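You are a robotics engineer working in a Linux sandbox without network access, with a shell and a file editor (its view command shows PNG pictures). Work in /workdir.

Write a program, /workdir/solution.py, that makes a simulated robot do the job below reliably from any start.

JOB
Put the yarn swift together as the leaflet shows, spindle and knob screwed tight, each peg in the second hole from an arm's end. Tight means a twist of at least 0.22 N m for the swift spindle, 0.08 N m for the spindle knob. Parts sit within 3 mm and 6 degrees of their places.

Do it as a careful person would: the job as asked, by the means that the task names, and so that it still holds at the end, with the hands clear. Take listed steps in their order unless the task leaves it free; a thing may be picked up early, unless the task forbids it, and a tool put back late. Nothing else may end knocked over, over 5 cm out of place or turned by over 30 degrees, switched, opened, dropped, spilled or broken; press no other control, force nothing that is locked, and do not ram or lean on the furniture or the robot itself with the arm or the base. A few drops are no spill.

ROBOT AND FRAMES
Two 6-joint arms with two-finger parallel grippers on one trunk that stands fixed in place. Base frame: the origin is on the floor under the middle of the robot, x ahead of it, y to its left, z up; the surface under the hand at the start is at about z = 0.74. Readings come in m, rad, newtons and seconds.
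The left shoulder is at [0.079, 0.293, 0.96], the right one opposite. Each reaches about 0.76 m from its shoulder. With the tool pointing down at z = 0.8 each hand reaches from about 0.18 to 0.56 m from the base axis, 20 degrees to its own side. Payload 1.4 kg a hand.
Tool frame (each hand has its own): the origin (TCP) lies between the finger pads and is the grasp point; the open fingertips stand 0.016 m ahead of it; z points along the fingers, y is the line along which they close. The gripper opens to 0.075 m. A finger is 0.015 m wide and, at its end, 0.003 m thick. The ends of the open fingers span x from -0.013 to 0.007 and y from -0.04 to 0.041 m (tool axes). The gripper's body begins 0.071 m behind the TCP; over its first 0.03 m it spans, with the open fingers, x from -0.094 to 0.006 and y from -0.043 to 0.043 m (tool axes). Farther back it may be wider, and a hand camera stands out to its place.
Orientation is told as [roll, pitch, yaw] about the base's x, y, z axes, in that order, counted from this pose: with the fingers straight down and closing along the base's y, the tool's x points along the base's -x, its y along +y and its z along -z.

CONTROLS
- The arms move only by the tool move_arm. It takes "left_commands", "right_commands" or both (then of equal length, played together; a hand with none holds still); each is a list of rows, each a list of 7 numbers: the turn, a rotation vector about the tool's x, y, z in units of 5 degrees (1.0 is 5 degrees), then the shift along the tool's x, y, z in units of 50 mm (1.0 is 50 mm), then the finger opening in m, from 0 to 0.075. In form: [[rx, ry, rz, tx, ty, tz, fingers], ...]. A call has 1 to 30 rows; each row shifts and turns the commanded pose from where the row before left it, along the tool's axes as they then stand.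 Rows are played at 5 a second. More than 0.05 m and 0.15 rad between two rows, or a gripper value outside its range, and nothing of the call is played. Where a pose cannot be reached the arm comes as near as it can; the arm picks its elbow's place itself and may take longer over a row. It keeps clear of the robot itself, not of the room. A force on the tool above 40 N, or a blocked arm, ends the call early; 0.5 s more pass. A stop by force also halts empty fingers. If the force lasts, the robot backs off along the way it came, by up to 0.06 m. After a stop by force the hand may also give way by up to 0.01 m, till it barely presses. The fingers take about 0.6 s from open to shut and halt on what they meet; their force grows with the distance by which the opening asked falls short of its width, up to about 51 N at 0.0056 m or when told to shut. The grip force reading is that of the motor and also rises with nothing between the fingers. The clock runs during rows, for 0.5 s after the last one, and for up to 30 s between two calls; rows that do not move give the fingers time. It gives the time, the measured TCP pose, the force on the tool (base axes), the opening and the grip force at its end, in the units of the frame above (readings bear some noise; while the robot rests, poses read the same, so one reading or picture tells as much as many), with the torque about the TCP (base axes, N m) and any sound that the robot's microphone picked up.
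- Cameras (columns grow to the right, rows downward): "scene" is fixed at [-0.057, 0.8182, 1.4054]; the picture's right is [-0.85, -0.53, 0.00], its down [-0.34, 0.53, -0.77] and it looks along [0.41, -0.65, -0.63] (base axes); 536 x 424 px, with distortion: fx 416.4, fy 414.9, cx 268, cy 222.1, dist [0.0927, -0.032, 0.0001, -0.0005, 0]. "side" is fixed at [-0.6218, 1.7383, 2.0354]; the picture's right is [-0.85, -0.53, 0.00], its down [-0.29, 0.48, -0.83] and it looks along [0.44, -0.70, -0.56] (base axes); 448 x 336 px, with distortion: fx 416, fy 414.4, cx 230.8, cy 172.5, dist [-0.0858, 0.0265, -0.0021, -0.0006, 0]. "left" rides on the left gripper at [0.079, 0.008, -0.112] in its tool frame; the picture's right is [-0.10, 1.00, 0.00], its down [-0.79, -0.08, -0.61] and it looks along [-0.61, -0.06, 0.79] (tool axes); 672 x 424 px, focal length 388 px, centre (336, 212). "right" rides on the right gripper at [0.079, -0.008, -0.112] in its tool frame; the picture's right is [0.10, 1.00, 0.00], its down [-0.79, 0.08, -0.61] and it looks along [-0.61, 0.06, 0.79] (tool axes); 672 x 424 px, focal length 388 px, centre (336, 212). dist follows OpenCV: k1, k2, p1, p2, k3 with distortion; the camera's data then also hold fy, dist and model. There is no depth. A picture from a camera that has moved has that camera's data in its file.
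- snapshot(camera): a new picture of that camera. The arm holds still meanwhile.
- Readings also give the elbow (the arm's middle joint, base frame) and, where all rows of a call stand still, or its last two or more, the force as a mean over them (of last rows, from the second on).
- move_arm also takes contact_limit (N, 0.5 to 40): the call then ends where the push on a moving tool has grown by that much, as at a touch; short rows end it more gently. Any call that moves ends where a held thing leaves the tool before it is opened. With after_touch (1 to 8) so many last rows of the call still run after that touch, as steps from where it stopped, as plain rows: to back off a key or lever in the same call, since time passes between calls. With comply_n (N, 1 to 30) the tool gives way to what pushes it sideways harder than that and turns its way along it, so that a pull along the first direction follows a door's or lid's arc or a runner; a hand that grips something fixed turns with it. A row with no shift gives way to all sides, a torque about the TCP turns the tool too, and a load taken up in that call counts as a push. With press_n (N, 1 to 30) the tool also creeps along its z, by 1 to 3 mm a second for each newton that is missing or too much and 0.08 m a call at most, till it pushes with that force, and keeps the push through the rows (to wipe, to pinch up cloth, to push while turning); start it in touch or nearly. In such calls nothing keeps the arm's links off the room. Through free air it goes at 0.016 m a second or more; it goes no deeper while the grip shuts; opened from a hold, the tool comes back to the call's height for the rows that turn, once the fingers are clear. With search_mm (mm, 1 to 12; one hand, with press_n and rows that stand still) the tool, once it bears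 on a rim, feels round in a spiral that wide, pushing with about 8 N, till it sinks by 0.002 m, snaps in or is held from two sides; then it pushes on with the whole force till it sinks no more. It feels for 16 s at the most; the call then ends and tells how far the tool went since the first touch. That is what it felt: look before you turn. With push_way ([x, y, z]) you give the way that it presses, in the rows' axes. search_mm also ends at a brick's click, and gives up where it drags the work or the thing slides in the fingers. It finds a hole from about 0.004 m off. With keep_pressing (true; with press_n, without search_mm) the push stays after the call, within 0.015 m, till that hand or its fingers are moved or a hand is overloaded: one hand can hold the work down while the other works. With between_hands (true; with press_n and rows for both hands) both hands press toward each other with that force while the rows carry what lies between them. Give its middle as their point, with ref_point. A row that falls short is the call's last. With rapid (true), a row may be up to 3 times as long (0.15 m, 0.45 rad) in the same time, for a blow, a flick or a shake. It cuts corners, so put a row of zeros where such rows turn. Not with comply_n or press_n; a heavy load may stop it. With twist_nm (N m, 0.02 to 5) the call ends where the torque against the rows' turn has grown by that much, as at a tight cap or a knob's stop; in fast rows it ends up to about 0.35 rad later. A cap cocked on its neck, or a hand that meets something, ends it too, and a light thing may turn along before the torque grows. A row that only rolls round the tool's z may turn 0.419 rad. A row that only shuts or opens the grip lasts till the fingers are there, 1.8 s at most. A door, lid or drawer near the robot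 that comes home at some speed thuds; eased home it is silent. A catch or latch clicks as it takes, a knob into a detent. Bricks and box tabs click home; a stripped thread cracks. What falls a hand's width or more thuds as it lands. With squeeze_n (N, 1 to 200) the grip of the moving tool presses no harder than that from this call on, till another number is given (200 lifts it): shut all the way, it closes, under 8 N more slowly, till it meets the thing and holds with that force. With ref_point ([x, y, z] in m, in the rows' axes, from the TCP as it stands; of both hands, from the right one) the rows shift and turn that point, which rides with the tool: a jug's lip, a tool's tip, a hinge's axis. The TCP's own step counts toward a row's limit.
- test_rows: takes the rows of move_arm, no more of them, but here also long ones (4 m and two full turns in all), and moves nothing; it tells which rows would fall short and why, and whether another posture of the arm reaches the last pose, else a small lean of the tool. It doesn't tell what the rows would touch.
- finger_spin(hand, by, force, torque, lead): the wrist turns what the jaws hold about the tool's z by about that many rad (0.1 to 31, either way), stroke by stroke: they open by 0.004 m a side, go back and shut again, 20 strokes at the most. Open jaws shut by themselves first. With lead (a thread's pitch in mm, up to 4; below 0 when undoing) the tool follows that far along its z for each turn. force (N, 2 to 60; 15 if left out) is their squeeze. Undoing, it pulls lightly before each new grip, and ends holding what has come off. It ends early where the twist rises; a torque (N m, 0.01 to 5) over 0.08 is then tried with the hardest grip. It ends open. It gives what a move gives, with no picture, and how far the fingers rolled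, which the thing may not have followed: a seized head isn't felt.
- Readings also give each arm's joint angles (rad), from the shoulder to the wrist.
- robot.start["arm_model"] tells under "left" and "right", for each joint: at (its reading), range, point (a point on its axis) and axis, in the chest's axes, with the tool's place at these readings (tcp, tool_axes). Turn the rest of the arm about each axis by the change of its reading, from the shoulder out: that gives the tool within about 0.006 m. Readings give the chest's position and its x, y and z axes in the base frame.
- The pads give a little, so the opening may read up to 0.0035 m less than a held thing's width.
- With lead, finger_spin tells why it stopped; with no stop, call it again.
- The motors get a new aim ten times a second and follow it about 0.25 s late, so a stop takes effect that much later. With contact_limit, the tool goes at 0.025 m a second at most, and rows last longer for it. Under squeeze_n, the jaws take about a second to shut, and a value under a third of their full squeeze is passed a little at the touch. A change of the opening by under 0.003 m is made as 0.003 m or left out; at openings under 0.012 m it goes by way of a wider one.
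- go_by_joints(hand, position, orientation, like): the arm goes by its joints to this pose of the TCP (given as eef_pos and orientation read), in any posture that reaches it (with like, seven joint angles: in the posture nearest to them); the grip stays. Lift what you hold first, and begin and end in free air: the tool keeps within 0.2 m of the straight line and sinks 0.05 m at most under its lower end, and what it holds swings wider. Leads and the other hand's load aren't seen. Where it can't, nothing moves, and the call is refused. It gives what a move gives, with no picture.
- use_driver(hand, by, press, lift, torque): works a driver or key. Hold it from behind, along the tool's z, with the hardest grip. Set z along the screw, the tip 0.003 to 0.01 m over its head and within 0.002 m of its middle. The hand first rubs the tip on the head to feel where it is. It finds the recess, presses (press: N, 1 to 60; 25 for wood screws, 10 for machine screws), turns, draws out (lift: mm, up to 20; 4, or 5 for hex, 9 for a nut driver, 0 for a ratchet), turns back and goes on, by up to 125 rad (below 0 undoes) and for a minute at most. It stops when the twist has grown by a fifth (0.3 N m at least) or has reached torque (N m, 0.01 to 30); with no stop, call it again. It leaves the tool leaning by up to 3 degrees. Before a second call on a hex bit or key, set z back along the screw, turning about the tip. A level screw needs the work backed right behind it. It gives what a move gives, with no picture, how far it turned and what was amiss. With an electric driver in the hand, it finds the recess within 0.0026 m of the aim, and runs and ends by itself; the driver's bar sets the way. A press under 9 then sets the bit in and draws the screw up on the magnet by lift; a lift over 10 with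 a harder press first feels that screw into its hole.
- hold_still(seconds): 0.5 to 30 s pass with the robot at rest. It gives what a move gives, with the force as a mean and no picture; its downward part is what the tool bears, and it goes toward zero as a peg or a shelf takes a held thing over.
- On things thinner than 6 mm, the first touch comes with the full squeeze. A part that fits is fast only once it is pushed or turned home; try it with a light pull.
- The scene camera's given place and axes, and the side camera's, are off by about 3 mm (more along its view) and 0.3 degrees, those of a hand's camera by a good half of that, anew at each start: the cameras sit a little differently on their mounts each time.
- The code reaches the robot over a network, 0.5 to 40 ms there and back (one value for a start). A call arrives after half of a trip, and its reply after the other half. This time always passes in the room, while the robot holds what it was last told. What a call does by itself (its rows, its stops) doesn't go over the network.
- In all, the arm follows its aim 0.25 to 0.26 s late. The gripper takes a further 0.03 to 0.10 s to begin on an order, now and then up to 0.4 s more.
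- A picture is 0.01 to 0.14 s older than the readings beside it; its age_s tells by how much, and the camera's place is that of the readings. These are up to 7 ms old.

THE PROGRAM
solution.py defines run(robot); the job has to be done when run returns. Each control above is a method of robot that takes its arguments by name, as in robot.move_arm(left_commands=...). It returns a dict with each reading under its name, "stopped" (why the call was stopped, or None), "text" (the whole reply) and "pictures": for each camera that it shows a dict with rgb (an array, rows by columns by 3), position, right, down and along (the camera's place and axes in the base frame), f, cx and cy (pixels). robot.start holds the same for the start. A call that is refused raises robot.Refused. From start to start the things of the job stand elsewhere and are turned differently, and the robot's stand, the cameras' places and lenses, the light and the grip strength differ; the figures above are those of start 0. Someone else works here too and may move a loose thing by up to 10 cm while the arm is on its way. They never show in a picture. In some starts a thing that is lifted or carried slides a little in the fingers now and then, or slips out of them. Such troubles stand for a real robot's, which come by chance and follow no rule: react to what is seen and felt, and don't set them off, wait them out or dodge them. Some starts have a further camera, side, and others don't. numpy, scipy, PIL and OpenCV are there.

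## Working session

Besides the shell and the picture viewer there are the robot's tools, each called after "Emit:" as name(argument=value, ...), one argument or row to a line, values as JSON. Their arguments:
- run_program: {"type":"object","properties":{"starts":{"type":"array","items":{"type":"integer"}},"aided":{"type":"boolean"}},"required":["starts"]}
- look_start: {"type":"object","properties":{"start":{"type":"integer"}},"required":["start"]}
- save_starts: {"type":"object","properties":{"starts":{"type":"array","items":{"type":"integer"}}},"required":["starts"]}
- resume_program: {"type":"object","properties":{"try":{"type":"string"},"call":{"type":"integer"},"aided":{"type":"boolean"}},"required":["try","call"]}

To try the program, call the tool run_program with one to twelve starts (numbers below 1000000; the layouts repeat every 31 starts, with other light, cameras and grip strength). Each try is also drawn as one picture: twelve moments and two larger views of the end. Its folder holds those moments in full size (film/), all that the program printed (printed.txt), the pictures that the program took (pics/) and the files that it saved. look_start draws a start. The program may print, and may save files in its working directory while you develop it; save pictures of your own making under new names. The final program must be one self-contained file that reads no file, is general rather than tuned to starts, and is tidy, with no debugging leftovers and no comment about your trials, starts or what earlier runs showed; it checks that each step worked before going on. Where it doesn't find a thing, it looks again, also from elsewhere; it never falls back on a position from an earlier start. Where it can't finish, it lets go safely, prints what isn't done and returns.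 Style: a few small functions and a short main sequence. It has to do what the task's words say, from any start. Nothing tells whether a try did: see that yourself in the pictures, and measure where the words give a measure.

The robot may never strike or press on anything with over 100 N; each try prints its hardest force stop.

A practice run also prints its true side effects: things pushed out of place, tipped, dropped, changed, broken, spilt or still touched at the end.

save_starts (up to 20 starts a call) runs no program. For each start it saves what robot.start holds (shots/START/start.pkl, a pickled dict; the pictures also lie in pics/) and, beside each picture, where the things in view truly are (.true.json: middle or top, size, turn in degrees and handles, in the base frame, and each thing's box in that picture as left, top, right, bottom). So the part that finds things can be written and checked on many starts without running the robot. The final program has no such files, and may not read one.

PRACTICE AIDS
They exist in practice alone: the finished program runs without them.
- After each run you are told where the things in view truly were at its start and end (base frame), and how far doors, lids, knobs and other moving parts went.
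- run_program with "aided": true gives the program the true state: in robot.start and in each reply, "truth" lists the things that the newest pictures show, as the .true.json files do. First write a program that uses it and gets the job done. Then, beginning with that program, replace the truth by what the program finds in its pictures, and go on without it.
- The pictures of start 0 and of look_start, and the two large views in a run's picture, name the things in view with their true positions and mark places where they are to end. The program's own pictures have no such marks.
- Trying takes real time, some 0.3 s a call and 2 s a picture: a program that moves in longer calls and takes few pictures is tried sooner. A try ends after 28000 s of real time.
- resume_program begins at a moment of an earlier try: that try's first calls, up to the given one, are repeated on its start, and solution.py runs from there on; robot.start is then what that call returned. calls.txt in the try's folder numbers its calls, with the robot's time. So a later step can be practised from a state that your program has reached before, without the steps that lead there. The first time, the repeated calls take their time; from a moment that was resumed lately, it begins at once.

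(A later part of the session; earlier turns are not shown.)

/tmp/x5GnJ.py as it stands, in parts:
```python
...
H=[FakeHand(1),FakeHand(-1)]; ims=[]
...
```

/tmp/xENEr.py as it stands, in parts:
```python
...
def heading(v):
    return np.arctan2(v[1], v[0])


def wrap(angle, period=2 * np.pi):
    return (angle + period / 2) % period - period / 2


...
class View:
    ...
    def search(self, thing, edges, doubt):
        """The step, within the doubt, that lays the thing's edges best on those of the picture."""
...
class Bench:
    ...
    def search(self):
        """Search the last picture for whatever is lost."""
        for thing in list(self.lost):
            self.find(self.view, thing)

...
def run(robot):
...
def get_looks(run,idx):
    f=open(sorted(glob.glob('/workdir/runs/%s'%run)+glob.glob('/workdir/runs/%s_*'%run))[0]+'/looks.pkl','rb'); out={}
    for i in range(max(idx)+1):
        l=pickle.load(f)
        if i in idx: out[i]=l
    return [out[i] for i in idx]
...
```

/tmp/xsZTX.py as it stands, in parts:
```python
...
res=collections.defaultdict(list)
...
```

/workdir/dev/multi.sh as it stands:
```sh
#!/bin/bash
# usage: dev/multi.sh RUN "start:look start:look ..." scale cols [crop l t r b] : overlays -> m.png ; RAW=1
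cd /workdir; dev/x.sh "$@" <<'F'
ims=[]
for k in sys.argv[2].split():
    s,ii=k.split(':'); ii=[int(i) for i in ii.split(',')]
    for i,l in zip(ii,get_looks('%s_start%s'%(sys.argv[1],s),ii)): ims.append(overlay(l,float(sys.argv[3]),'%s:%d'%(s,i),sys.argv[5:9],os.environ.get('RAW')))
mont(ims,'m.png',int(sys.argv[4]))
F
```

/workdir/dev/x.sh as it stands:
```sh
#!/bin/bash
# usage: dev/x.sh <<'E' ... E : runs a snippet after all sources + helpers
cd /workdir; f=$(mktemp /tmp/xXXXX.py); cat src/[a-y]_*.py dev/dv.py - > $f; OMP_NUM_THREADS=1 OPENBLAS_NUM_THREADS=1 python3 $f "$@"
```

View /workdir/runs/035_start363/film.png

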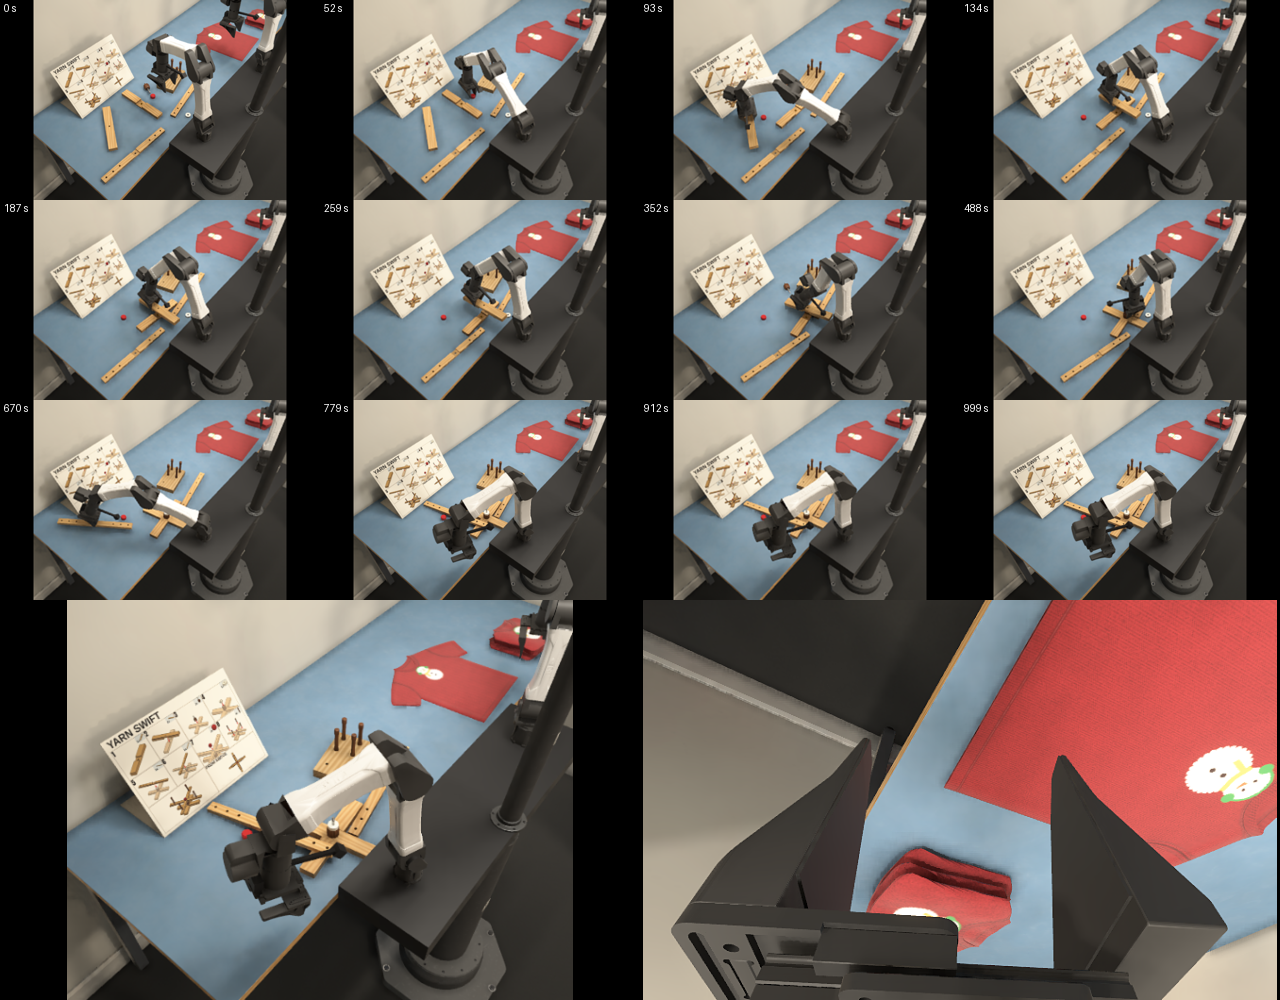

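```bash
cd /workdir && awk '/>> fit upper foot/{p=1} p' runs/035_start363/log.txt | head -24 | cut -c1-170; grep -n 'lap2\|TROUB\|>> fit\|left off' runs/035_start363/log.txt | sed -n '14,60p' | cut -c1-130; dev/multi.sh 035 "363:22,23,25,26" 0.85 2
```

```text
>> fit upper foot left 0.3 [0.12 0.55 2.07 0.19 1.61 0.12]
   #56 96.8s l 14r  [0.4376, 0.228, 0.7955] F [-0.3, 0.7, -1.4] M [0.01, -0.05, -0.01] g 0.0437 59 
 look 21 left Lfoot Ufoot block knob
   #58 98.0s l 1r  [0.4337, 0.2464, 0.786] F [-0.4, -0.7, -0.8] M [0.0, 0.02, 0.04] g 0.0437 59 
 look 22 left Lfoot(0,1,0|0.1) Ufoot block knob
   #60 100.5s l 8r  [0.4282, 0.2525, 0.7723] F [0.1, -1.8, -1.0] M [0.01, -0.03, -0.06] g 0.0437 59 
>> lap1 [ -2.1  -8.1 -11.7]
   #61 102.8s l 8r  [0.4288, 0.2587, 0.7731] F [0.4, 0.9, 8.4] M [-0.19, 0.19, -0.04] g 0.0437 59 
 look 23 left Lfoot(-3,0,-1|0.5) Ufoot block(-1,-0,-0|0.1) knob
>> lap2 [  1.    0.5 -10.7]
   #63 104.9s l 5r  [0.428, 0.2336, 0.7936] F [-1.2, 0.7, -2.1] M [0.0, -0.09, 0.01] g 0.0437 60 
 look 24 left Lfoot(-2,1,0|0.1) Ufoot block knob
   #65 106.5s l 1r  [0.4302, 0.2447, 0.7887] F [-1.0, 1.0, -1.7] M [0.0, -0.06, 0.0] g 0.0437 59 
 look 25 left Lfoot Ufoot block knob
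   #67 109.3s l 8r  [0.4262, 0.2519, 0.7717] F [-1.3, -0.3, -0.4] M [-0.03, -0.04, 0.01] g 0.0437 59 
>> lap1 [ -0.3  -9.7 -12.6]
   #68 111.4s l 8r  [0.4268, 0.2597, 0.7722] F [-2.0, -0.2, 6.9] M [-0.19, 0.12, 0.01] g 0.0437 59 
 look 26 left Lfoot(-1,0,-1|0.5) Ufoot block(-1,-0,-1|0.1) knob
>> lap2 [  1.    0.1 -11.1]
   #70 113.5s l 5r  [0.432, 0.2337, 0.794] F [-2.3, 1.5, -3.0] M [-0.01, -0.11, -0.03] g 0.0437 59 
 look 27 left Lfoot Ufoot block(1,-0,1|0.1) knob
   #72 114.8s l 1r  [0.432, 0.2445, 0.7899] F [-0.1, -0.6, -0.9] M [0.02, -0.08, 0.02] g 0.0437 59 
 look 28 left Lfoot Ufoot block knob
   #74 117.9s l 8r  [0.424, 0.2552, 0.7715] F [-1.0, 0.3, 0.5] M [0.01, -0.01, 0.0] g 0.0437 58 
177:>> lap2 [  1.2   1.2 -11.1]
186:>> lap2 [  1.3   0.2 -11. ]
195:>> lap2 [  1.1  -0.7 -11.3]
204:>> lap2 [  1.3   0.8 -11.2]
206:TROUBLE mount the feet do not go into each other
226:>> fit upper foot left 0.28 [ 0.08  0.48  2.17  0.16  1.57 -0.01]
235:>> lap2 [  1.    0.1 -11. ]
244:>> lap2 [  1.3   1.8 -10.9]
253:>> lap2 [  1.4   1.6 -11. ]
262:>> lap2 [  1.7   4.3 -10.1]
264:TROUBLE mount the feet do not go into each other
267:>> fit upper foot left 0.37 [0.08 0.4  2.33 0.   1.59 0.03]
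276:>> lap2 [  2.1  -1.1 -11. ]
285:>> lap2 [-0.5  6.5 -9.3]
294:>> lap2 [-0.3 -2.2 -8.2]
297:TROUBLE mount the lower foot is not where it was
308:>> fit upper foot left 0.52 [ 0.17  0.34  2.51 -0.25  1.75  0.3 ]
318:>> lap2 [  1.8  -0.1 -10. ]
327:>> lap2 [  5.6  -5.4 -11.3]
336:>> lap2 [-0.9 -3.4 -8. ]
345:>> lap2 [  1.3   2.  -11. ]
347:TROUBLE mount the feet do not go into each other
367:>> fit upper foot left 0.28 [0.14 0.36 2.38 0.07 1.66 0.29]
376:>> lap2 [  0.8   0.1 -18.4]
380:>> upper foot left off [ 0.1 -0.1  0.2] tilt [ 0.1 -0.2] yaw 0.0 
393:>> fit spindle left -0.87 [-0.27  0.95  1.74  1.13  1.06  0.53]
416:>> spindle left off [0.3 0.1 8.9] tilt [0.5 0.1]  
562:>> fit ring left 0.01 [0.14 0.26 2.23 0.6  1.59 0.05]
597:>> ring left off [-0.  -0.1  0. ] tilt [0. 0.]  
609:>> fit lower arm left 0.15 [0.1  0.21 2.22 0.52 1.62 0.27]
634:TROUBLE mount the left arm was stopped: stopped in row 7 (left hand): the force on the tool passed its limit at 46 N (the read
654:>> fit lower arm left 0.29 [ 0.16 -0.02  2.47  0.36  1.67  0.32]
672:TROUBLE mount the left arm was stopped: it fell short
692:>> fit lower arm left 0.44 [ 0.2  -0.13  2.62  0.19  1.73  0.34]
707:TROUBLE mount the left arm was stopped: it fell short
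726:>> fit lower arm left 0.44 [ 0.21 -0.12  2.61  0.2   1.74  0.35]
741:TROUBLE mount the left arm was stopped: it fell short
761:>> fit lower arm left 0.45 [ 0.21 -0.14  2.63  0.18  1.75  0.35]
776:TROUBLE mount the left arm was stopped: it fell short
781:TROUBLE mount the left arm was stopped: stopped in row 11 (left hand): the held thing left the tool; the commanded pose is now
837:TROUBLE mount the lower arm is nowhere to be seen
882:TROUBLE mount the lower arm can't be brought to its place
888:TROUBLE mount the lower arm can't be brought to its place
```

View /workdir/m.png

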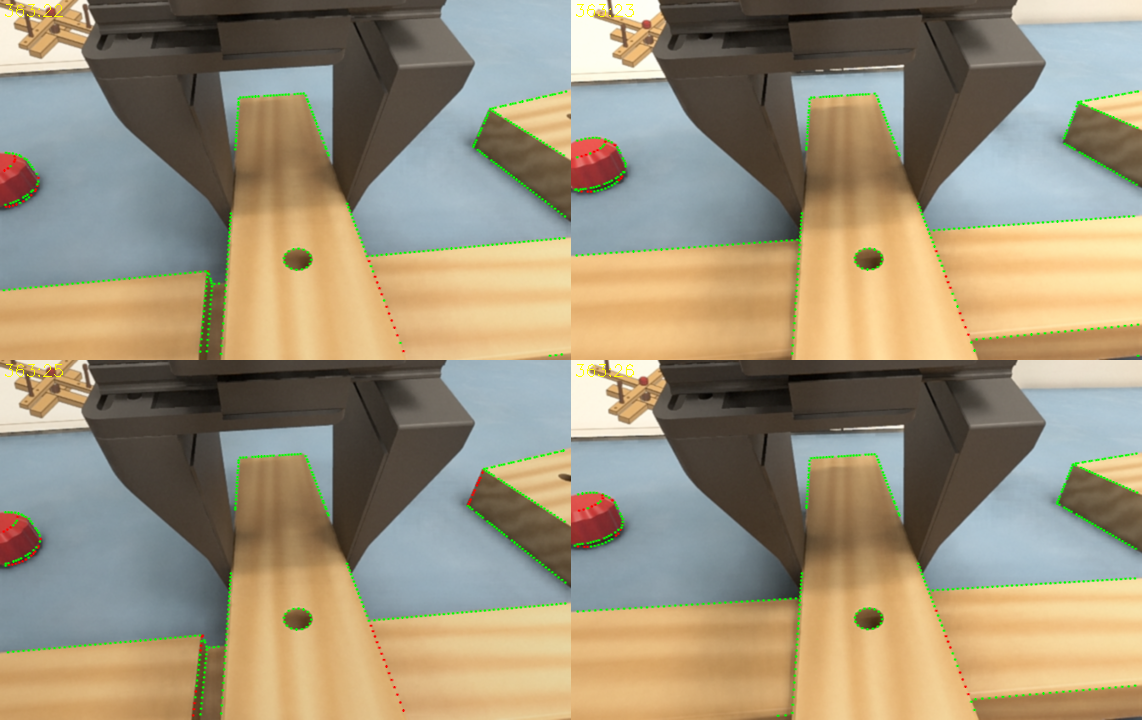

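```bash
cd /workdir && RAW=1 dev/multi.sh 035 "363:22,23,26,29" 1.6 2 200 220 520 424; grep -n 'PLAN upper foot\|PLAN relay' runs/035_start363/log.txt; for f in runs/03[45]_start*/log.txt; do echo -n "${f:5:12} "; grep 'PLAN upper foot' $f | tail -1 | cut -d' ' -f5- | tr -s ' ' | tr -d '\n'; grep 'lap[12]' $f | head -4 | sed 's/>> lap//' | tr -s ' ' | tr '\n' ' '; echo; done
```

```text
42:PLAN relay knob 1.2 ('left', array([6.02, 0.  , 0.  , 0.03, 0.  ]), array([0.49, 0.41]))
76:PLAN upper foot 1.9 left [0.   0.3  0.04 0.04 0.  ]
215:PLAN upper foot 1.6 left [0.   0.3  0.05 0.04 0.  ]
356:PLAN upper foot 2.2 left [0.   0.3  0.04 0.04 0.  ]
881:PLAN relay lower arm inf None
887:PLAN relay lower arm inf None
034_start219 left [0. 0.3 0.05 0.04 0. ]1 [-1.8 -8.9 -7.5] 2 [ 0.9 -0. -21.4] 
034_start310 left [0. 0.3 0.05 0.04 0. ]1 [-2. -7.9 -6.9] 2 [ 1.3 0.2 -11. ] 1 [ -0.9 -10.1 -7.2] 2 [ 0.8 0.1 -21.5] 
034_start312 left [0. 0.3 0.04 0.04 0. ]1 [ 0.9 -7.2 -12.3] 2 [ 0.4 0.3 -20.5] 
034_start313 left [0. 0.3 0.04 0.04 0. ]1 [-1.3 -8.1 -6.9] 2 [ 0.8 -0. -20.9] 
034_start315 left [0. 0.3 0.05 0.04 0. ]1 [-1.5 -8.8 -6.4] 2 [ 0.3 -0.2 -20.6] 
034_start317 left [0. 0.3 0.05 0.04 0. ]1 [-0.9 -8. -7.2] 2 [ 0.2 0.1 -20.3] 
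034_start319 left [0. 0.3 0.04 0.04 0. ]1 [ -0.4 -11.3 -6.6] 2 [ 0.3 -0. -20.6] 
034_start321 left [3.14 0.3 0.05 0.04 0. ]1 [-0.4 -8.3 -6.5] 2 [ 0.5 0.3 -21.1] 
034_start322 left [0. 0.3 0.05 0.04 0. ]1 [-1.1 -9.8 -7.1] 2 [ 0.7 0. -21.4] 
034_start324 left [3.14 0.3 0.05 0.04 0. ]1 [-1.1 -7.7 -7.4] 2 [ -0.2 0.1 -19.9] 
034_start326 left [0. 0.45 0.05 0.04 0. ]1 [-0.6 -9.1 -6.3] 2 [ 0.8 -0. -21.3] 
034_start328 left [0. 0.3 0.05 0.04 0. ]1 [-1.9 -7.7 -6.3] 2 [ 0.9 0.1 -10.5] 1 [-0.9 -8.8 -6.8] 2 [ 0.8 0.1 -20.4] 
035_start342 left [0. 0.3 0.05 0.04 0. ]1 [ 0.2 -7.7 -7.5] 2 [ 0.7 0.2 -18.8] 
035_start343 left [0. 0.3 0.05 0.04 0. ]1 [-1.6 -8. -6. ] 2 [ 0.7 -0.1 -21.1] 
035_start346 left [0. 0.3 0.05 0.04 0. ]1 [-1.3 -9.2 -6.7] 2 [ -0.1 0.1 -20.3] 
035_start354 left [0. 0.3 0.05 0.04 0. ]1 [-0.4 -9.9 -7.1] 2 [ 0.7 -0.1 -21.2] 
035_start355 left [3.14 0.3 0.05 0.04 0. ]1 [-1.3 -9.8 -7.8] 2 [ 0.4 0.1 -20.7] 
035_start360 left [0. 0.3 0.05 0.04 0. ]1 [-0.9 -9.2 -8.2] 2 [ 0.8 -0.3 -21.4] 
035_start362 left [0. 0.3 0.05 0.04 0. ]1 [-0.6 -8.9 -6.6] 2 [ 1.9 4.2 -9.6] 1 [ -0.6 -10.9 -7.4] 2 [ 0.5 0.3 -21.1] 
035_start363 left [0. 0.3 0.04 0.04 0. ]1 [ -2.1 -8.1 -11.7] 2 [ 1. 0.5 -10.7] 1 [ -0.3 -9.7 -12.6] 2 [ 1. 0.1 -11.1] 
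035_start364 
035_start367 left [0. 0.3 0.05 0.04 0. ]
035_start370 left [ 0. 0.3 0.04 0.04 -0.18]1 [ 0.5 -8.3 -13.3] 2 [ -0.2 0.3 -19.8] 
035_start371 left [3.14 0.3 0.05 0.04 0. ]1 [ -0.4 -3.5 -11.2] 2 [ 0.7 0.2 -18.8] 
```

View /workdir/m.png

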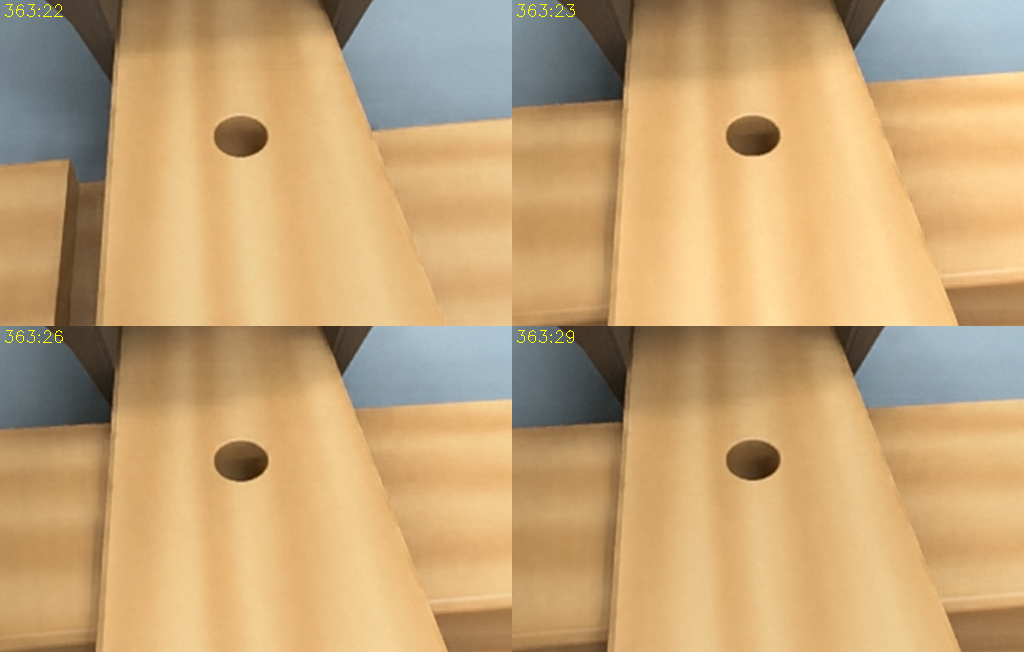

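```bash
cd /workdir && grep -n -A14 'def bar\|^FOOT\|_FOOT' src/b_shapes.py | head -50; cat > /tmp/t2.py <<'E'
import re
def rel(run):
    L=open('/workdir/runs/%s/log.txt'%run).read().split('\n'); idx=[];res=[]
    for i,l in enumerate(L):
        if l.startswith('>> lap2'):
            k=int(L[i-1].split()[1]); m=re.search(r'F (\[.*?\]) M (\[.*?\])',L[i-2]); idx+=[k-1,k]; res.append((l[8:],m[1],m[2]))
    idx=idx[:8]
    if not idx: return
    ls=get_looks(run,idx)
    for j in range(len(idx)//2):
        out=[]
        for l in ls[2*j:2*j+2]:
            th=dict((n,T) for n,T in l['things'] if 'foot' in n); H=l['hands'][0][0]
            U,Lo=th['upper foot'],th['lower foot']
            ax=U[:3,0]*np.sign(U[:3,0]@-H[:3,0]); ay=np.cross(U[:3,2],ax)
            yaw=wrap(heading(ax)-heading(Lo[:3,0])-np.pi/2,np.pi)
            out.append('yaw %5.1f pitch %5.1f roll %5.1f'%(np.degrees(yaw),np.degrees(-ax[2]),np.degrees(ay[2])))
        print(run[4:],out[0],'|',out[1],*res[j])
for r in sys.argv[1:]: rel(r)
E
dev/x.sh 035_start363 034_start310 034_start328 035_start362 034_start312 035_start370 035_start371 035_start342 035_start354 034_start313 034_start315 034_start317 < /tmp/t2.py
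```

```text
87:def bar(length, width, height, notch_up, floor, pads, holes):
88-    """A bar with a half-lap notch whose floor is at that z. It stands on pads."""
89-    l, w, h, n = length / 2, width / 2, height / 2, width / 2 + 0.00035
90-    low = pads + 0.001 - h
91-    if notch_up:
92-        outline = [(-l, low), (l, low), (l, h), (n, h), (n, floor), (-n, floor), (-n, h), (-l, h)]
93-    else:
94-        outline = [(-l, low), (-n, low), (-n, floor), (n, floor), (n, low), (l, low), (l, h), (-l, h)]
95-    shape = Shape().prism(outline, w).box((-l, -w, low), (-n, w, h)).box((n, -w, low), (l, w, h))
96-    shape.box((-l, -w, low if notch_up else floor), (l, w, floor if notch_up else h))
97-    for x, radius in holes:
98-        shape.hole(x, 0, floor if notch_up and x == 0 else h, radius, 1)
99-    return shape
100-
101-
--
110:LOWER_FOOT = bar(0.28, 0.044, 0.024, True, 0.0015, 0.003, [(0, 0.00675)])
111:UPPER_FOOT = bar(0.28, 0.044, 0.024, False, 0.0015, 0.003, [(0, 0.00435)])
112-LOWER_ARM = bar(0.4, 0.032, 0.016, True, 0, 0, ARM_HOLES)
113-UPPER_ARM = bar(0.4, 0.032, 0.016, False, 0, 0, ARM_HOLES)
114:ANY_FOOT, ANY_ARM = without_notch(UPPER_FOOT), without_notch(UPPER_ARM)
115-RING = Shape().lathe([(0.01485, -0.005), (0.01535, 0.005)]).hole(0, 0, 0.005, 0.004, 1)
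116-KNOB = Shape().lathe([(0.011, -0.0115), (0.0155, -0.0063), (0.0155, 0.007), (0.012, 0.0118)], 0.001)
117-KNOB.hole(0, 0, -0.0115, 0.004, -1)
118-SPINDLE = Shape().lathe([(0.003, -0.045), (0.0039, -0.044), (0.0039, -0.025), (0.017, -0.025), (0.017, 0.0012),
119-                         (0.0143, 0.0067), (0.0039, 0.0067), (0.0039, 0.0436), (0.0027, 0.045)], 0.0012)
120-PEG = Shape().lathe([(0.003, -0.049), (0.00375, -0.048), (0.00375, -0.035), (0.0078, -0.035), (0.0078, -0.0313),
121-                     (0.006, -0.023), (0.006, 0.025), (0.0078, 0.033), (0.0078, 0.0475), (0.006, 0.049)])
122-BLOCK = Shape().prism([(-0.095, -0.014), (0.095, -0.014), (0.095, 0.015), (-0.095, 0.015)], 0.055)
123-BLOCK.box((-0.095, -0.055, -0.015), (0.095, 0.055, 0.015))
124-STAND = Shape(0.004).box((-0.09, -0.432, 0.8), (0.164, 0.432, 0.85)).box((-0.09, -0.04, 0.8), (-0.01, 0.04, 1.5))
125-STAND.box((0.01, 0.25, 0.8), (0.11, 0.35, 1.0)).box((0.01, -0.35, 0.8), (0.11, -0.25, 1.0))
126-LEAFLET = Shape(0.008)
127-for share in np.linspace(0, 0.9, 10):
128-    LEAFLET.hull([(x, y, z) for y in (-0.212, 0.212) for k in (share, share + 0.1)
start363 yaw  -0.1 pitch   6.9 roll   0.1 | yaw   0.4 pitch   0.5 roll  -0.8 [  1.    0.5 -10.7] [0.4, 0.9, 8.4] [-0.19, 0.19, -0.04]
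start363 yaw   0.5 pitch   7.5 roll   0.1 | yaw   0.2 pitch   0.5 roll  -2.0 [  1.    0.1 -11.1] [-2.0, -0.2, 6.9] [-0.19, 0.12, 0.01]
start363 yaw  -0.1 pitch   6.9 roll  -0.0 | yaw   0.2 pitch   0.5 roll  -2.1 [  1.1   0.8 -11.3] [-2.0, 0.8, 6.9] [-0.23, 0.07, 0.01]
start363 yaw  -0.1 pitch   7.5 roll  -0.5 | yaw   0.3 pitch   0.8 roll  -0.9 [  0.9   2.8 -10.6] [-2.0, 1.4, 9.0] [-0.28, 0.14, -0.11]
start310 yaw  -0.1 pitch   7.3 roll  -0.6 | yaw   0.9 pitch   0.9 roll  -1.0 [  1.3   0.2 -11. ] [-1.6, 0.2, 4.6] [0.06, -0.07, 0.0]
start310 yaw  -0.0 pitch   6.9 roll   0.2 | yaw  -0.1 pitch  -0.6 roll   0.9 [  0.8   0.1 -21.5] [1.6, -0.7, -2.3] [-0.1, -0.01, -0.04]
start328 yaw  -0.5 pitch   7.3 roll  -0.4 | yaw   1.1 pitch   0.6 roll  -0.6 [  0.9   0.1 -10.5] [-2.4, 0.8, 6.6] [0.03, -0.11, -0.01]
start328 yaw   0.0 pitch   7.1 roll   0.1 | yaw   0.1 pitch   0.0 roll   0.2 [  0.8   0.1 -20.4] [3.9, -0.3, 1.1] [-0.25, 0.21, -0.19]
start362 yaw  -0.6 pitch   7.1 roll  -0.4 | yaw  -0.4 pitch   4.4 roll  -0.0 [ 1.9  4.2 -9.6] [0.8, 0.5, 0.8] [-0.05, 0.07, -0.03]
start362 yaw  -0.0 pitch   6.7 roll   0.3 | yaw   0.0 pitch  -0.1 roll   0.8 [  0.5   0.3 -21.1] [1.9, 0.3, -1.9] [-0.19, 0.01, -0.04]
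start312 yaw  -0.3 pitch   6.3 roll  -0.5 | yaw  -0.2 pitch   0.4 roll   0.1 [  0.4   0.3 -20.5] [1.1, -0.3, 0.9] [-0.18, 0.09, -0.05]
start370 yaw  -1.1 pitch   7.2 roll  -0.4 | yaw   0.1 pitch   0.3 roll   0.9 [ -0.2   0.3 -19.8] [2.0, 1.2, -0.5] [-0.02, 0.05, -0.12]
start371 yaw  -0.3 pitch   7.2 roll   1.0 | yaw   0.1 pitch   0.2 roll   1.1 [  0.7   0.2 -18.8] [-1.1, 0.1, -1.7] [0.11, -0.05, -0.04]
start342 yaw  -0.2 pitch   7.7 roll   0.6 | yaw   0.2 pitch   0.2 roll   1.0 [  0.7   0.2 -18.8] [-0.9, 0.9, -2.3] [0.05, -0.07, -0.04]
start354 yaw  -0.7 pitch   7.5 roll  -0.3 | yaw  -0.0 pitch  -0.0 roll  -0.1 [  0.7  -0.1 -21.2] [0.1, 0.5, -0.7] [-0.17, -0.18, -0.05]
start313 yaw  -0.7 pitch   7.4 roll  -0.2 | yaw   0.0 pitch   0.1 roll   0.1 [  0.8  -0.  -20.9] [1.7, 0.1, 0.5] [-0.23, -0.05, 0.0]
start315 yaw  -0.4 pitch   7.4 roll  -0.0 | yaw   0.4 pitch   0.2 roll   0.2 [  0.3  -0.2 -20.6] [-0.1, 0.3, -1.9] [-0.04, -0.08, -0.08]
start317 yaw  -0.3 pitch   7.5 roll  -0.3 | yaw   0.2 pitch   0.4 roll   0.3 [  0.2   0.1 -20.3] [2.9, -0.4, -0.4] [-0.07, -0.01, -0.07]
```

```bash
cd /workdir && awk '/PLAN upper foot/{p=1} p' runs/035_start367/log.txt | grep -v '^   #.*F .* g 0.07' | cut -c1-170 | head -42; grep -n 'found\|TROUB' runs/035_start367/log.txt | tail -16
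```

```text
PLAN upper foot 1.8 left [0.   0.3  0.04 0.04 0.  ]
   #46 102.1s l 10r  [0.4271, 0.6372, 0.8156] F [-1.0, -0.9, 0.2] M [0.0, -0.05, 0.0] g 0.0637 0 
 look 17 left Ufoot
   #48 103.2s l 2r  [0.4271, 0.644, 0.7927] F [-1.0, -1.0, 0.0] M [0.0, 0.0, 0.03] g 0.0637 0 
   #49 104.1s l 2r  [0.4322, 0.6483, 0.7727] F [-0.2, 0.6, 0.5] M [-0.03, 0.05, 0.04] g 0.0637 0 
 look 18 left Ufoot
   #51 105.0s l 1r  [0.4281, 0.6448, 0.7628] F [0.0, 1.1, 0.8] M [-0.02, 0.05, 0.02] g 0.0637 0 
   #52 105.7s l 1r  [0.4298, 0.6439, 0.7623] F [-3.6, -2.9, 0.4] M [0.0, -0.04, -0.02] g 0.0637 0 
   #53 106.9s l 1r  [0.4297, 0.6449, 0.7625] F [-2.5, -1.6, 0.5] M [0.23, -0.12, -0.01] g 0.0437 57 
   #54 108.2s l 4r  [0.4269, 0.6408, 0.7843] F [0.9, 0.3, -2.2] M [0.1, -0.03, 0.03] g 0.0437 57 
 look 19 left Ufoot
>> fit upper foot left 0.3 [ 0.03  0.56  2.04  0.45  1.31 -1.25]
   #56 112.3s l 29r  [0.4452, 0.4507, 0.8197] F [1.7, 1.0, 0.3] M [0.03, 0.03, 0.01] g 0.0338 0 stopped in row 14 (left hand): the held thing left the tool; the commanded
   #57 113.0s l go_by_joints {'position': [0.4452, 0.4507, 0.8197], 'orientation': [0.066, -0.164, -0.079], 'like': [-0.332, 0.658, 0.0, 1.583, 0.723, 1.567, -0.405]} [0.
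TROUBLE mount the left arm was stopped: stopped in row 14 (left hand): the held thing left the tool; the commanded pose is now the measured one
== checkpoint trouble_57 call 57 t 113
   #58 114.3s l 4r  [0.444, 0.4503, 0.8553] F [2.3, 0.8, 0.2] M [0.0, 0.0, 0.03] g 0.0000 41 
 look 20 left Lfoot ring! ring!
 look 21 left Lfoot(-1,-2,1|0.3) ring! knob spindle ring!
 look 22 left Larm(-2,0,-1|0.2) Lfoot(1,1,-1|0.2) Uarm(1,-0,0|0.1) block spindle(0,1,-0|1.1) ring! ring!
 look 23 left Lfoot(1,-1,0|0.1)
 look 24 left Lfoot block Uarm! spindle peg peg knob Uarm!
 look 25 left Lfoot(-1,0,-1|0.2) Uarm block spindle(-0,0,0|0.6) Larm
 look 26 left spindle(1,1,-1|0.3) block knob Lfoot peg.
 look 27 left Uarm block peg peg peg peg knob
 look 28 left Uarm block peg peg peg peg
 look 29 right peg(7,0,8|1.0) peg block spindle Lfoot(0,0,-1|0.3) knob peg peg.
 look 30 right Uarm block peg peg Lfoot(0,-0,-2|0.2) spindle.
 look 31 right Uarm(-2,1,2|0.3) block spindle. peg.
 look 32 right 
 look 33 left Lfoot(-0,-1,1|0.2) ring! ring!
 look 34 left Larm ring! ring!
 look 35 left Lfoot block spindle peg peg. ring.
 look 36 left Larm(-2,0,-0|0.2) Uarm(1,0,-0|0.1) Lfoot ring(3,-10,-0|0.2) block(-0,1,-1|0.1) spindle.
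 look 37 left knob(1,0,0|0.2) Lfoot
 look 38 left Uarm block peg peg peg peg knob spindle.
 look 39 left Uarm(1,1,-0|0.1) block spindle(-0,0,0|0.6) knob peg. peg.
 look 40 left block(1,1,-0|0.1) peg peg peg peg knob spindle
 look 41 right Uarm(-1,1,2|0.3) block peg peg knob spindle peg.
 look 42 right Uarm block
 look 43 right block peg knob
TROUBLE mount the upper foot is nowhere to be seen
13:   found knob [0.525, 0.105, 0.751] 
14:   found spindle [0.44, 0.139, 0.757] lying
15:   found block [0.396, 0.029, 0.755] 
20:   found spindle [0.44, 0.139, 0.757] lying
90:TROUBLE mount the left arm was stopped: stopped in row 14 (left hand): the held thing left the tool; the commanded pose is now the measured one
145:TROUBLE mount the upper foot is nowhere to be seen
183:   found upper foot [0.394, 0.474, 0.752] 
187:TROUBLE mount the upper foot is not where it was
247:TROUBLE mount the upper foot is nowhere to be seen
302:TROUBLE mount the upper foot is nowhere to be seen
340:   found upper foot [0.394, 0.475, 0.752] 
345:TROUBLE mount the upper foot is not where it was
382:   found upper foot [0.418, 0.476, 0.752] 
386:TROUBLE mount the upper foot is not where it was
444:TROUBLE mount the upper foot is nowhere to be seen
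501:TROUBLE mount the upper foot is nowhere to be seen
```

```bash
cd /workdir && dev/multi.sh 035 "367:20,21,22,34" 0.7 2; cp m.png m1.png; grep -n ' look \|PLAN\|TROUB\|>> fit\|left off\|found' runs/035_start346/log.txt | awk '/PLAN spindle/{p=1} p' | cut -c1-120 | sed -n '1,12p;60,100p'
```

```text
99:PLAN spindle 2.6 left [5.5  0.15 0.   0.03 0.  ]
101: look 23 left block spindle(0,0,0|2.7) peg Ufoot(0,-1,-1|0.2) peg peg.
104: look 24 left block spindle(0,-0,-0|0.6) Ufoot peg peg
110:TROUBLE mount the left arm was stopped: stopped in row 4 (left hand): the held thing left the tool; the commanded po
113:>> fit spindle left 0.15 [0.27 0.66 1.7  0.64 1.68 0.67]
115: look 25 left Ufoot! Lfoot! spindle! block(1,1,-1|0.1) Ufoot! Lfoot! spindle!
116:TROUBLE mount the upper foot is not where it was
120: look 26 left Ufoot! Lfoot! block(-1,-1,0|0.1) spindle! Ufoot(5,18,2|2.1) Lfoot! spindle!
121:>> fit spindle left 0.16 [0.22 0.65 1.72 0.7  1.73 1.18]
123: look 27 left Ufoot(0,2,-1|0.3) Lfoot spindle! spindle!
126: look 28 left Ufoot Lfoot spindle! spindle!
130: look 29 left Ufoot(-1,0,-1|0.2) Lfoot spindle! spindle!
316: look 77 left Ufoot Lfoot spindle! knob spindle!
320: look 78 left Ufoot Lfoot spindle! knob spindle!
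324: look 79 left Ufoot(0,1,0|0.3) Lfoot spindle! knob spindle!
328: look 80 left Ufoot Lfoot spindle! knob spindle!
331: look 81 left Ufoot(1,-1,0|0.2) Lfoot spindle. knob
335: look 82 left Ufoot Lfoot spindle. knob
338: look 83 left Ufoot(0,1,0|0.2) Lfoot spindle. knob
342: look 84 left Ufoot(-0,-1,-0|0.3) Lfoot spindle. knob
346: look 85 left Ufoot Lfoot spindle. knob
350: look 86 left Ufoot Lfoot spindle. knob
354: look 87 left spindle! Lfoot(-1,0,-1|0.3) spindle!
358: look 88 left spindle! Lfoot(1,-1,2|0.2) spindle!
360: look 89 left Lfoot spindle! Ufoot knob Larm. spindle!
361:TROUBLE mount the spindle does not go in
364: look 90 left Lfoot Ufoot knob Larm
366: look 91 left Lfoot Ufoot knob Larm
368: look 92 left Lfoot
370: look 93 left Larm(-1,-0,-0|0.1) Ufoot Lfoot knob
371:   found spindle [0.402, 0.468, 0.795] 
372:PLAN spindle 0.5 left [0.52 0.15 0.   0.03 0.  ]
374: look 94 left spindle! Lfoot(-1,-0,-1|0.1) knob. spindle!
375:TROUBLE mount the spindle is not where it was
380: look 95 left Larm(1,0,-0|0.1) Lfoot spindle(2,-2,-0|0.6) knob
381:PLAN spindle 0.5 left [1.05 0.15 0.   0.03 0.  ]
383: look 96 left Larm spindle! knob spindle!
384:TROUBLE mount the spindle is not where it was
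389: look 97 left Larm spindle(2,-1,0|1.8) Lfoot knob
390:PLAN spindle 0.5 left [1.57 0.15 0.   0.03 0.  ]
392: look 98 left Larm spindle! knob spindle!
393:TROUBLE mount the spindle is not where it was
398: look 99 left Larm spindle(2,-1,0|0.6) knob
399:PLAN spindle 0.6 left [2.09 0.15 0.   0.03 0.  ]
401: look 100 left Larm spindle! knob. spindle!
402:TROUBLE mount the spindle is not where it was
407: look 101 left Larm spindle(2,-1,-0|0.4) knob
408:PLAN spindle 0.7 left [0.   0.15 0.   0.03 0.  ]
410: look 102 left spindle! Lfoot spindle!
411:TROUBLE mount the spindle is not where it was
416: look 103 left Lfoot Ufoot(1,1,-0|0.1) spindle(-4,5,-1|0.1)
417:PLAN spindle 0.5 left [5.76 0.15 0.   0.03 0.  ]
419: look 104 left Ufoot Lfoot spindle! block. spindle!
```

View /workdir/m1.png

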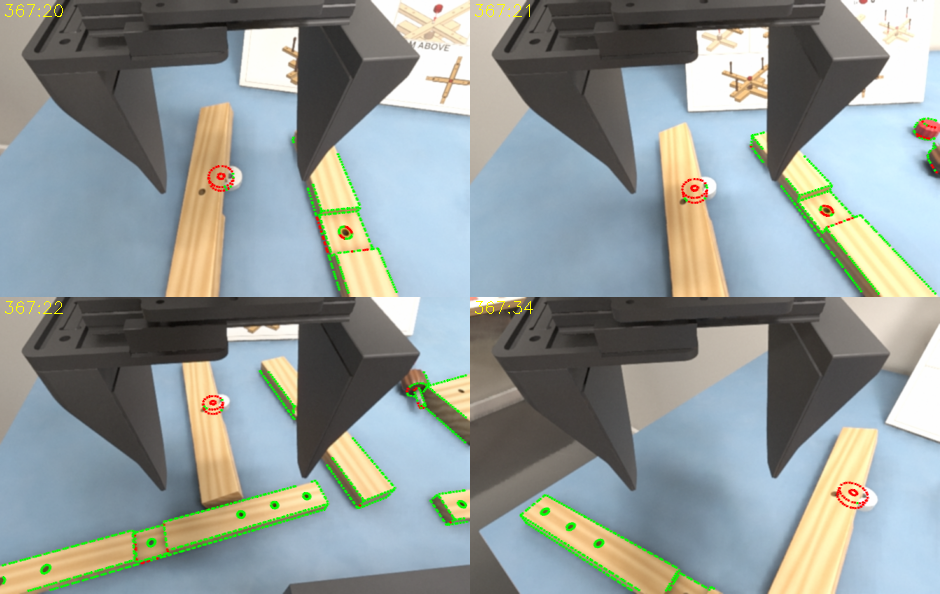

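```bash
cd /workdir && sed -n '105,122p;351,360p' runs/035_start346/log.txt | cut -c1-135; dev/multi.sh 035 "346:25,27,87,89,94,95" 0.5 3
```

```text
   #70 129.5s l 1r  [0.4508, 0.0325, 0.7912] F [2.6, -2.7, -1.1] M [0.03, -0.02, 0.01] g 0.0536 0 
   #71 130.2s l 1r  [0.4502, 0.0305, 0.7932] F [-2.7, 2.9, 0.8] M [0.01, -0.01, -0.01] g 0.0536 0 
   #72 131.5s l 1r  [0.4505, 0.0301, 0.7936] F [0.1, -0.3, 0.5] M [-0.01, 0.01, 0.01] g 0.0331 60 
   #73 133.1s l 4r  [0.4502, 0.0304, 0.8244] F [1.9, -0.7, -0.1] M [-0.02, -0.01, 0.02] g 0.0068 60 stopped in row 4 (left hand): the h
   #74 133.8s l go_by_joints {'position': [0.4502, 0.0304, 0.8244], 'orientation': [0.026, -0.15, -0.843], 'like': [0.623, 0.935, 0.0, 
TROUBLE mount the left arm was stopped: stopped in row 4 (left hand): the held thing left the tool; the commanded pose is now the measu
== checkpoint trouble_74 call 74 t 134
   #75 135.2s l 4r  [0.4485, 0.033, 0.8584] F [0.8, -0.2, -0.5] M [-0.01, -0.06, 0.01] g 0.0068 60 
>> fit spindle left 0.15 [0.27 0.66 1.7  0.64 1.68 0.67]
   #76 139.8s l 18r  [0.4358, 0.1677, 0.8232] F [0.4, -1.9, 0.3] M [-0.12, 0.05, -0.03] g 0.0068 60 
 look 25 left Ufoot! Lfoot! spindle! block(1,1,-1|0.1) Ufoot! Lfoot! spindle!
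TROUBLE mount the upper foot is not where it was
== checkpoint trouble_77 call 77 t 140
   #78 143.3s l 4r  [0.4338, 0.1673, 0.8595] F [-0.5, -0.3, -0.8] M [-0.01, 0.0, 0.0] g 0.0068 60 
   #79 145.5s l 6r  [0.353, 0.1391, 0.9186] F [1.4, -0.1, 0.2] M [0.01, 0.0, 0.0] g 0.0068 60 
 look 26 left Ufoot! Lfoot! block(-1,-1,0|0.1) spindle! Ufoot(5,18,2|2.1) Lfoot! spindle!
>> fit spindle left 0.16 [0.22 0.65 1.72 0.7  1.73 1.18]
   #81 148.9s l 6r  [0.4421, 0.1966, 0.8338] F [-1.1, 0.0, 4.3] M [0.0, 0.0, -0.02] g 0.0068 60 
>>   then [ 0.4 -0.3 -0.2] -0.2
   #204 298.7s l 2r  [0.4206, 0.1814, 0.841] F [-1.6, 0.4, -0.8] M [0.0, 0.01, -0.01] g 0.0068 60 
   #205 303.1s l 15r  [0.4089, 0.4735, 0.8277] F [1.0, -0.2, -0.7] M [-0.01, 0.05, 0.01] g 0.0068 60 
 look 87 left spindle! Lfoot(-1,0,-1|0.3) spindle!
   #207 304.7s l 4r  [0.4055, 0.4697, 0.8094] F [1.3, 1.1, 1.9] M [0.0, -0.01, 0.03] g 0.0068 60 
   #208 305.4s l 1r  [0.4052, 0.4697, 0.8092] F [0.9, 0.5, -0.3] M [-0.02, 0.03, 0.0] g 0.0209 0 
   #209 306.8s l 4r  [0.4039, 0.469, 0.849] F [-0.6, 0.7, -0.8] M [0.07, -0.01, 0.01] g 0.0209 0 
 look 88 left spindle! Lfoot(1,-1,2|0.2) spindle!
   #211 309.1s l 6r  [0.3414, 0.463, 0.9228] F [1.7, 0.4, 0.0] M [0.01, -0.05, 0.01] g 0.0745 0 
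 look 89 left Lfoot spindle! Ufoot knob Larm. spindle!
```

View /workdir/m.png

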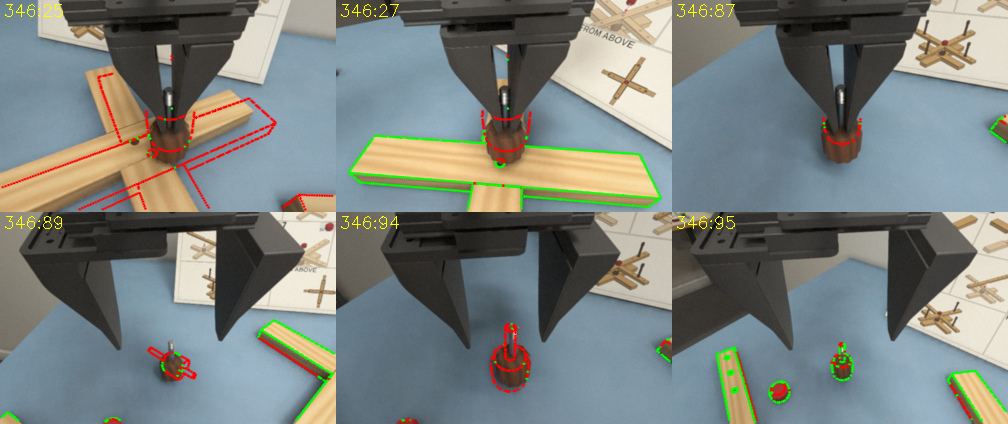

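```bash
cd /workdir; awk '/checkpoint step9/{p=1} p' runs/035_start371/log.txt | grep 'PLAN\|>> fit\|TROUB\|>> peg\|>> turn\|regain\|then\|home\|left off\|found\|checkpoint step' | sed 's/>>   then//; s/np.float64//g' | tr -s ' ' | awk '{ if ($0 ~ /^ \[/ || $0 ~ /^>> home/) printf "%s", $0; else printf "\n%s", substr($0,1,110)}' | cut -c1-420
```

```text
== checkpoint step9 call 491 t 666
>> peg 1.2 0
PLAN peg 1.2 right [0.26 0.3 0. 0.02 0. ]
>> fit peg right 0.29 [ 0.87 0.8 1.01 1.03 1.56 -0.02] [-3.4 0.8 -5.7]>> home [ -1. 0.1 -11.5] -14.0 -11.5
>> peg left off [-0. 0. 0.4] tilt [0.1 0.1] true [0.373, 0.077, 0.857] y-78 est-true [-1.6 0.1 0.5]
== checkpoint step10 call 512 t 696
>> peg 1.7 0
PLAN peg 1.7 left [5.5 0.6 0. 0.01 0. ]
>> fit peg left 0.6 [0.02 0.35 1.89 0.46 2.03 0.77] [ -1. -0.3 -13.3]>> home [ -0.8 -0.3 -13. ] -14.0 -13.0
>> peg left off [ 0.2 -0.1 0.2] tilt [0.1 0.2] true [0.466, 0.34, 0.857] y-16 est-true [ 0.4 -1.1 -1.2]
== checkpoint step11 call 535 t 732
>> peg 1.9 0
PLAN peg 1.9 right [0.79 0.6 0. 0.01 0. ]
>> fit peg right 0.62 [1.18 0.94 0.99 0.58 1.56 0.01] [-4.8 0.3 2.8] [-3.2 -2. 1.8] [-2.2 -2.3 1.3]
>> regain peg 0.31 ((0.65), 62) [-2.3 -0.2 0.1]
>> regain peg 0.35 ((0.69), 60) [-1. -0.6 -0.3]
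>> regain peg 0.31 ((0.6), 61) [-1.4 -0.4 -0.2]
>> regain peg 0.33 ((0.73), 62) [4.5 2. 0.5] [0.5 3.7 1. ] [-0.7 1.5 1.3] [ 1.2 -0. 1.5] [-0.3 -1.6 1.7] [ 3. -0.7 -6.7]>> home [ 1.1 -1.5 1.1] -14.0 1.1
>> regain peg 0.51 ((0.58), 61) [ 3. -0.1 -6.6]>> home [ 1.2 -1.1 1. ] -14.0 1.0
>> regain peg 0.6 ((0.6), 58) [-0.6 0.2 1.1]
TROUBLE set_peg the peg does not go in
>> peg 2.6 0
>> fit peg right 0.84 [ 1.12 0.76 1.43 0.13 1.34 -0.2 ]
>> regain peg 0.57 ((0.57), 60)
>> regain peg 0.57 ((0.57), 60) [-1.4 -0.4 0.9] [-1.4 -2.9 1.8] [-0.7 -1.4 -2.4]>> home [-0.4 -1.8 -3. ] -14.0 -3.0>> home [-0.6 -2.1 -2.9] -14.0 -2.9>> home [ 0. -1.4 -3.1] -14.0 -3.1>> home [-0.3 -1.3 -3.2] -14.0 -3.2>> home [-0.5 -1.4 -3.1] -14.0 -3.1>> home [-0.6 -1.1 -3.1] -14.0 -3.1>> home [-1. -1.3 -3. ] -14.0 -3.0 [2.1 5.3 1.8] [-3.9 0.5 -2.4]>> home [-4.3 0.7 -2.6] -14.0 -2.6>> home [-4.3 1. -2.6] -14.0 -2.6
TROUBLE set_peg the right arm does not reach that far
>> peg 2.5 0
>> fit peg right 0.81 [0.75 0.8 1.34 0.19 1.69 0.13]
>> regain peg 0.51 ((0.65), 62) [0. 1.6 2.8] [0.2 1.2 1.7]
>> regain peg 0.53 ((0.53), 60) [ 0.4 -0.9 0.1]
>> regain peg 0.44 ((0.45), 57) [ 3.4 -1.8 0.8] [ 2.3 -1.6 0.2] [-0. 0.8 -4.7]>> home [-0.2 1.1 -4.4] -14.0 -4.4>> home [-0. 1.2 -4.4] -14.0 -4.4>> home [ 0.4 1.1 -4.4] -14.0 -4.4>> home [ 0.2 1.4 -4.3] -14.0 -4.3>> home [ 0.6 0.8 -4.5] -14.0 -4.5>> home [ 0.2 1.6 -4.3] -14.0 -4.3>> home [ 0.3 1.6 -4.2] -14.0 -4.2 [ 1.1 1.1 -4.5]>> home [ 1.2 0.9 -4.6] -14.0 -4.6>> home [ 1.3 1.5 -4.7] -14.0 -4.7>> home [ 1.1 1.5 -4.
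TROUBLE set_peg the right arm does not reach that far
>> peg 2.6 0
PLAN peg 2.6 right [0.52 0.6 0. 0.01 0. ]
>> fit peg right 0.65 [ 1.16 1.09 0.7 0.69 1.53 -0.03] [-7.1 0.2 2.8] [-2.7 0.5 1.3] [-1.5 -0.3 0.3]
>> regain peg 0.3 ((0.66), 60) [ 1.3 -1.8 1.4] [0.7 2.1 1.1] [0.5 1.8 1.1] [-0.4 1.9 1.4] [0.6 1.2 1.4] [-1.2 -1. 1.4] [-1.7 1. 1.6] [-0.6 0.7 1.5] [-1. -1.5 1.5] [-0.9 3.8 1.4] [-4. -0.7 -2.5]>> home [-4.7 -1. -2.2] -14.0 -2.2
TROUBLE set_peg the peg does not go in
>> peg 3.0 0
>> fit peg right 0.87 [0.77 0.83 1.3 0.15 1.77 0.17] [-2. -0. 1.6] [-3.1 -1. 1.2] [-0.5 1.7 1.4] [-2. 0.8 -3.4]>> home [-2.2 1.4 -3.5] -14.0 -3.5>> home [-1.4 0.7 -3.7] -14.0 -3.7>> home [-1.7 0.8 -3.7] -14.0 -3.7>> home [-1.6 0.5 -3.6] -14.0 -3.6>> home [-2.7 0. -3. ] -14.0 -3.0>> home [-2.6 -0.3 -3. ] -14.0 -3.0>> home [-2.7 -0.4 -2.9] -14.0 -2.9 [ 4.8 -0.9 1.2] [3. 3.4 1.3] [-2.9 0.5 1.8] [-4.5 -1.8 -2.8] [-6.8 -3
TROUBLE set_peg the right arm does not reach that far
>> peg 2.6 0
>> fit peg right 0.75 [1.27 0.82 1.19 0.52 2.05 0.69]
>> regain peg 0.36 ((0.54), 60)
>> regain peg 0.37 ((0.53), 57) [-1. 0.7 -5.2]>> home [ 0.8 0.7 -5.2] -14.0 -5.2
TROUBLE set_peg the right arm was stopped: it fell short
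>> peg 3.9 0
PLAN peg 3.9 left [3.14 0.4 0. 0.01 0. ]
>> fit peg left -1.13 [-0.09 1.14 1.02 1.02 0.44 1.37]
TROUBLE set_peg the upper arm is not where it was
```

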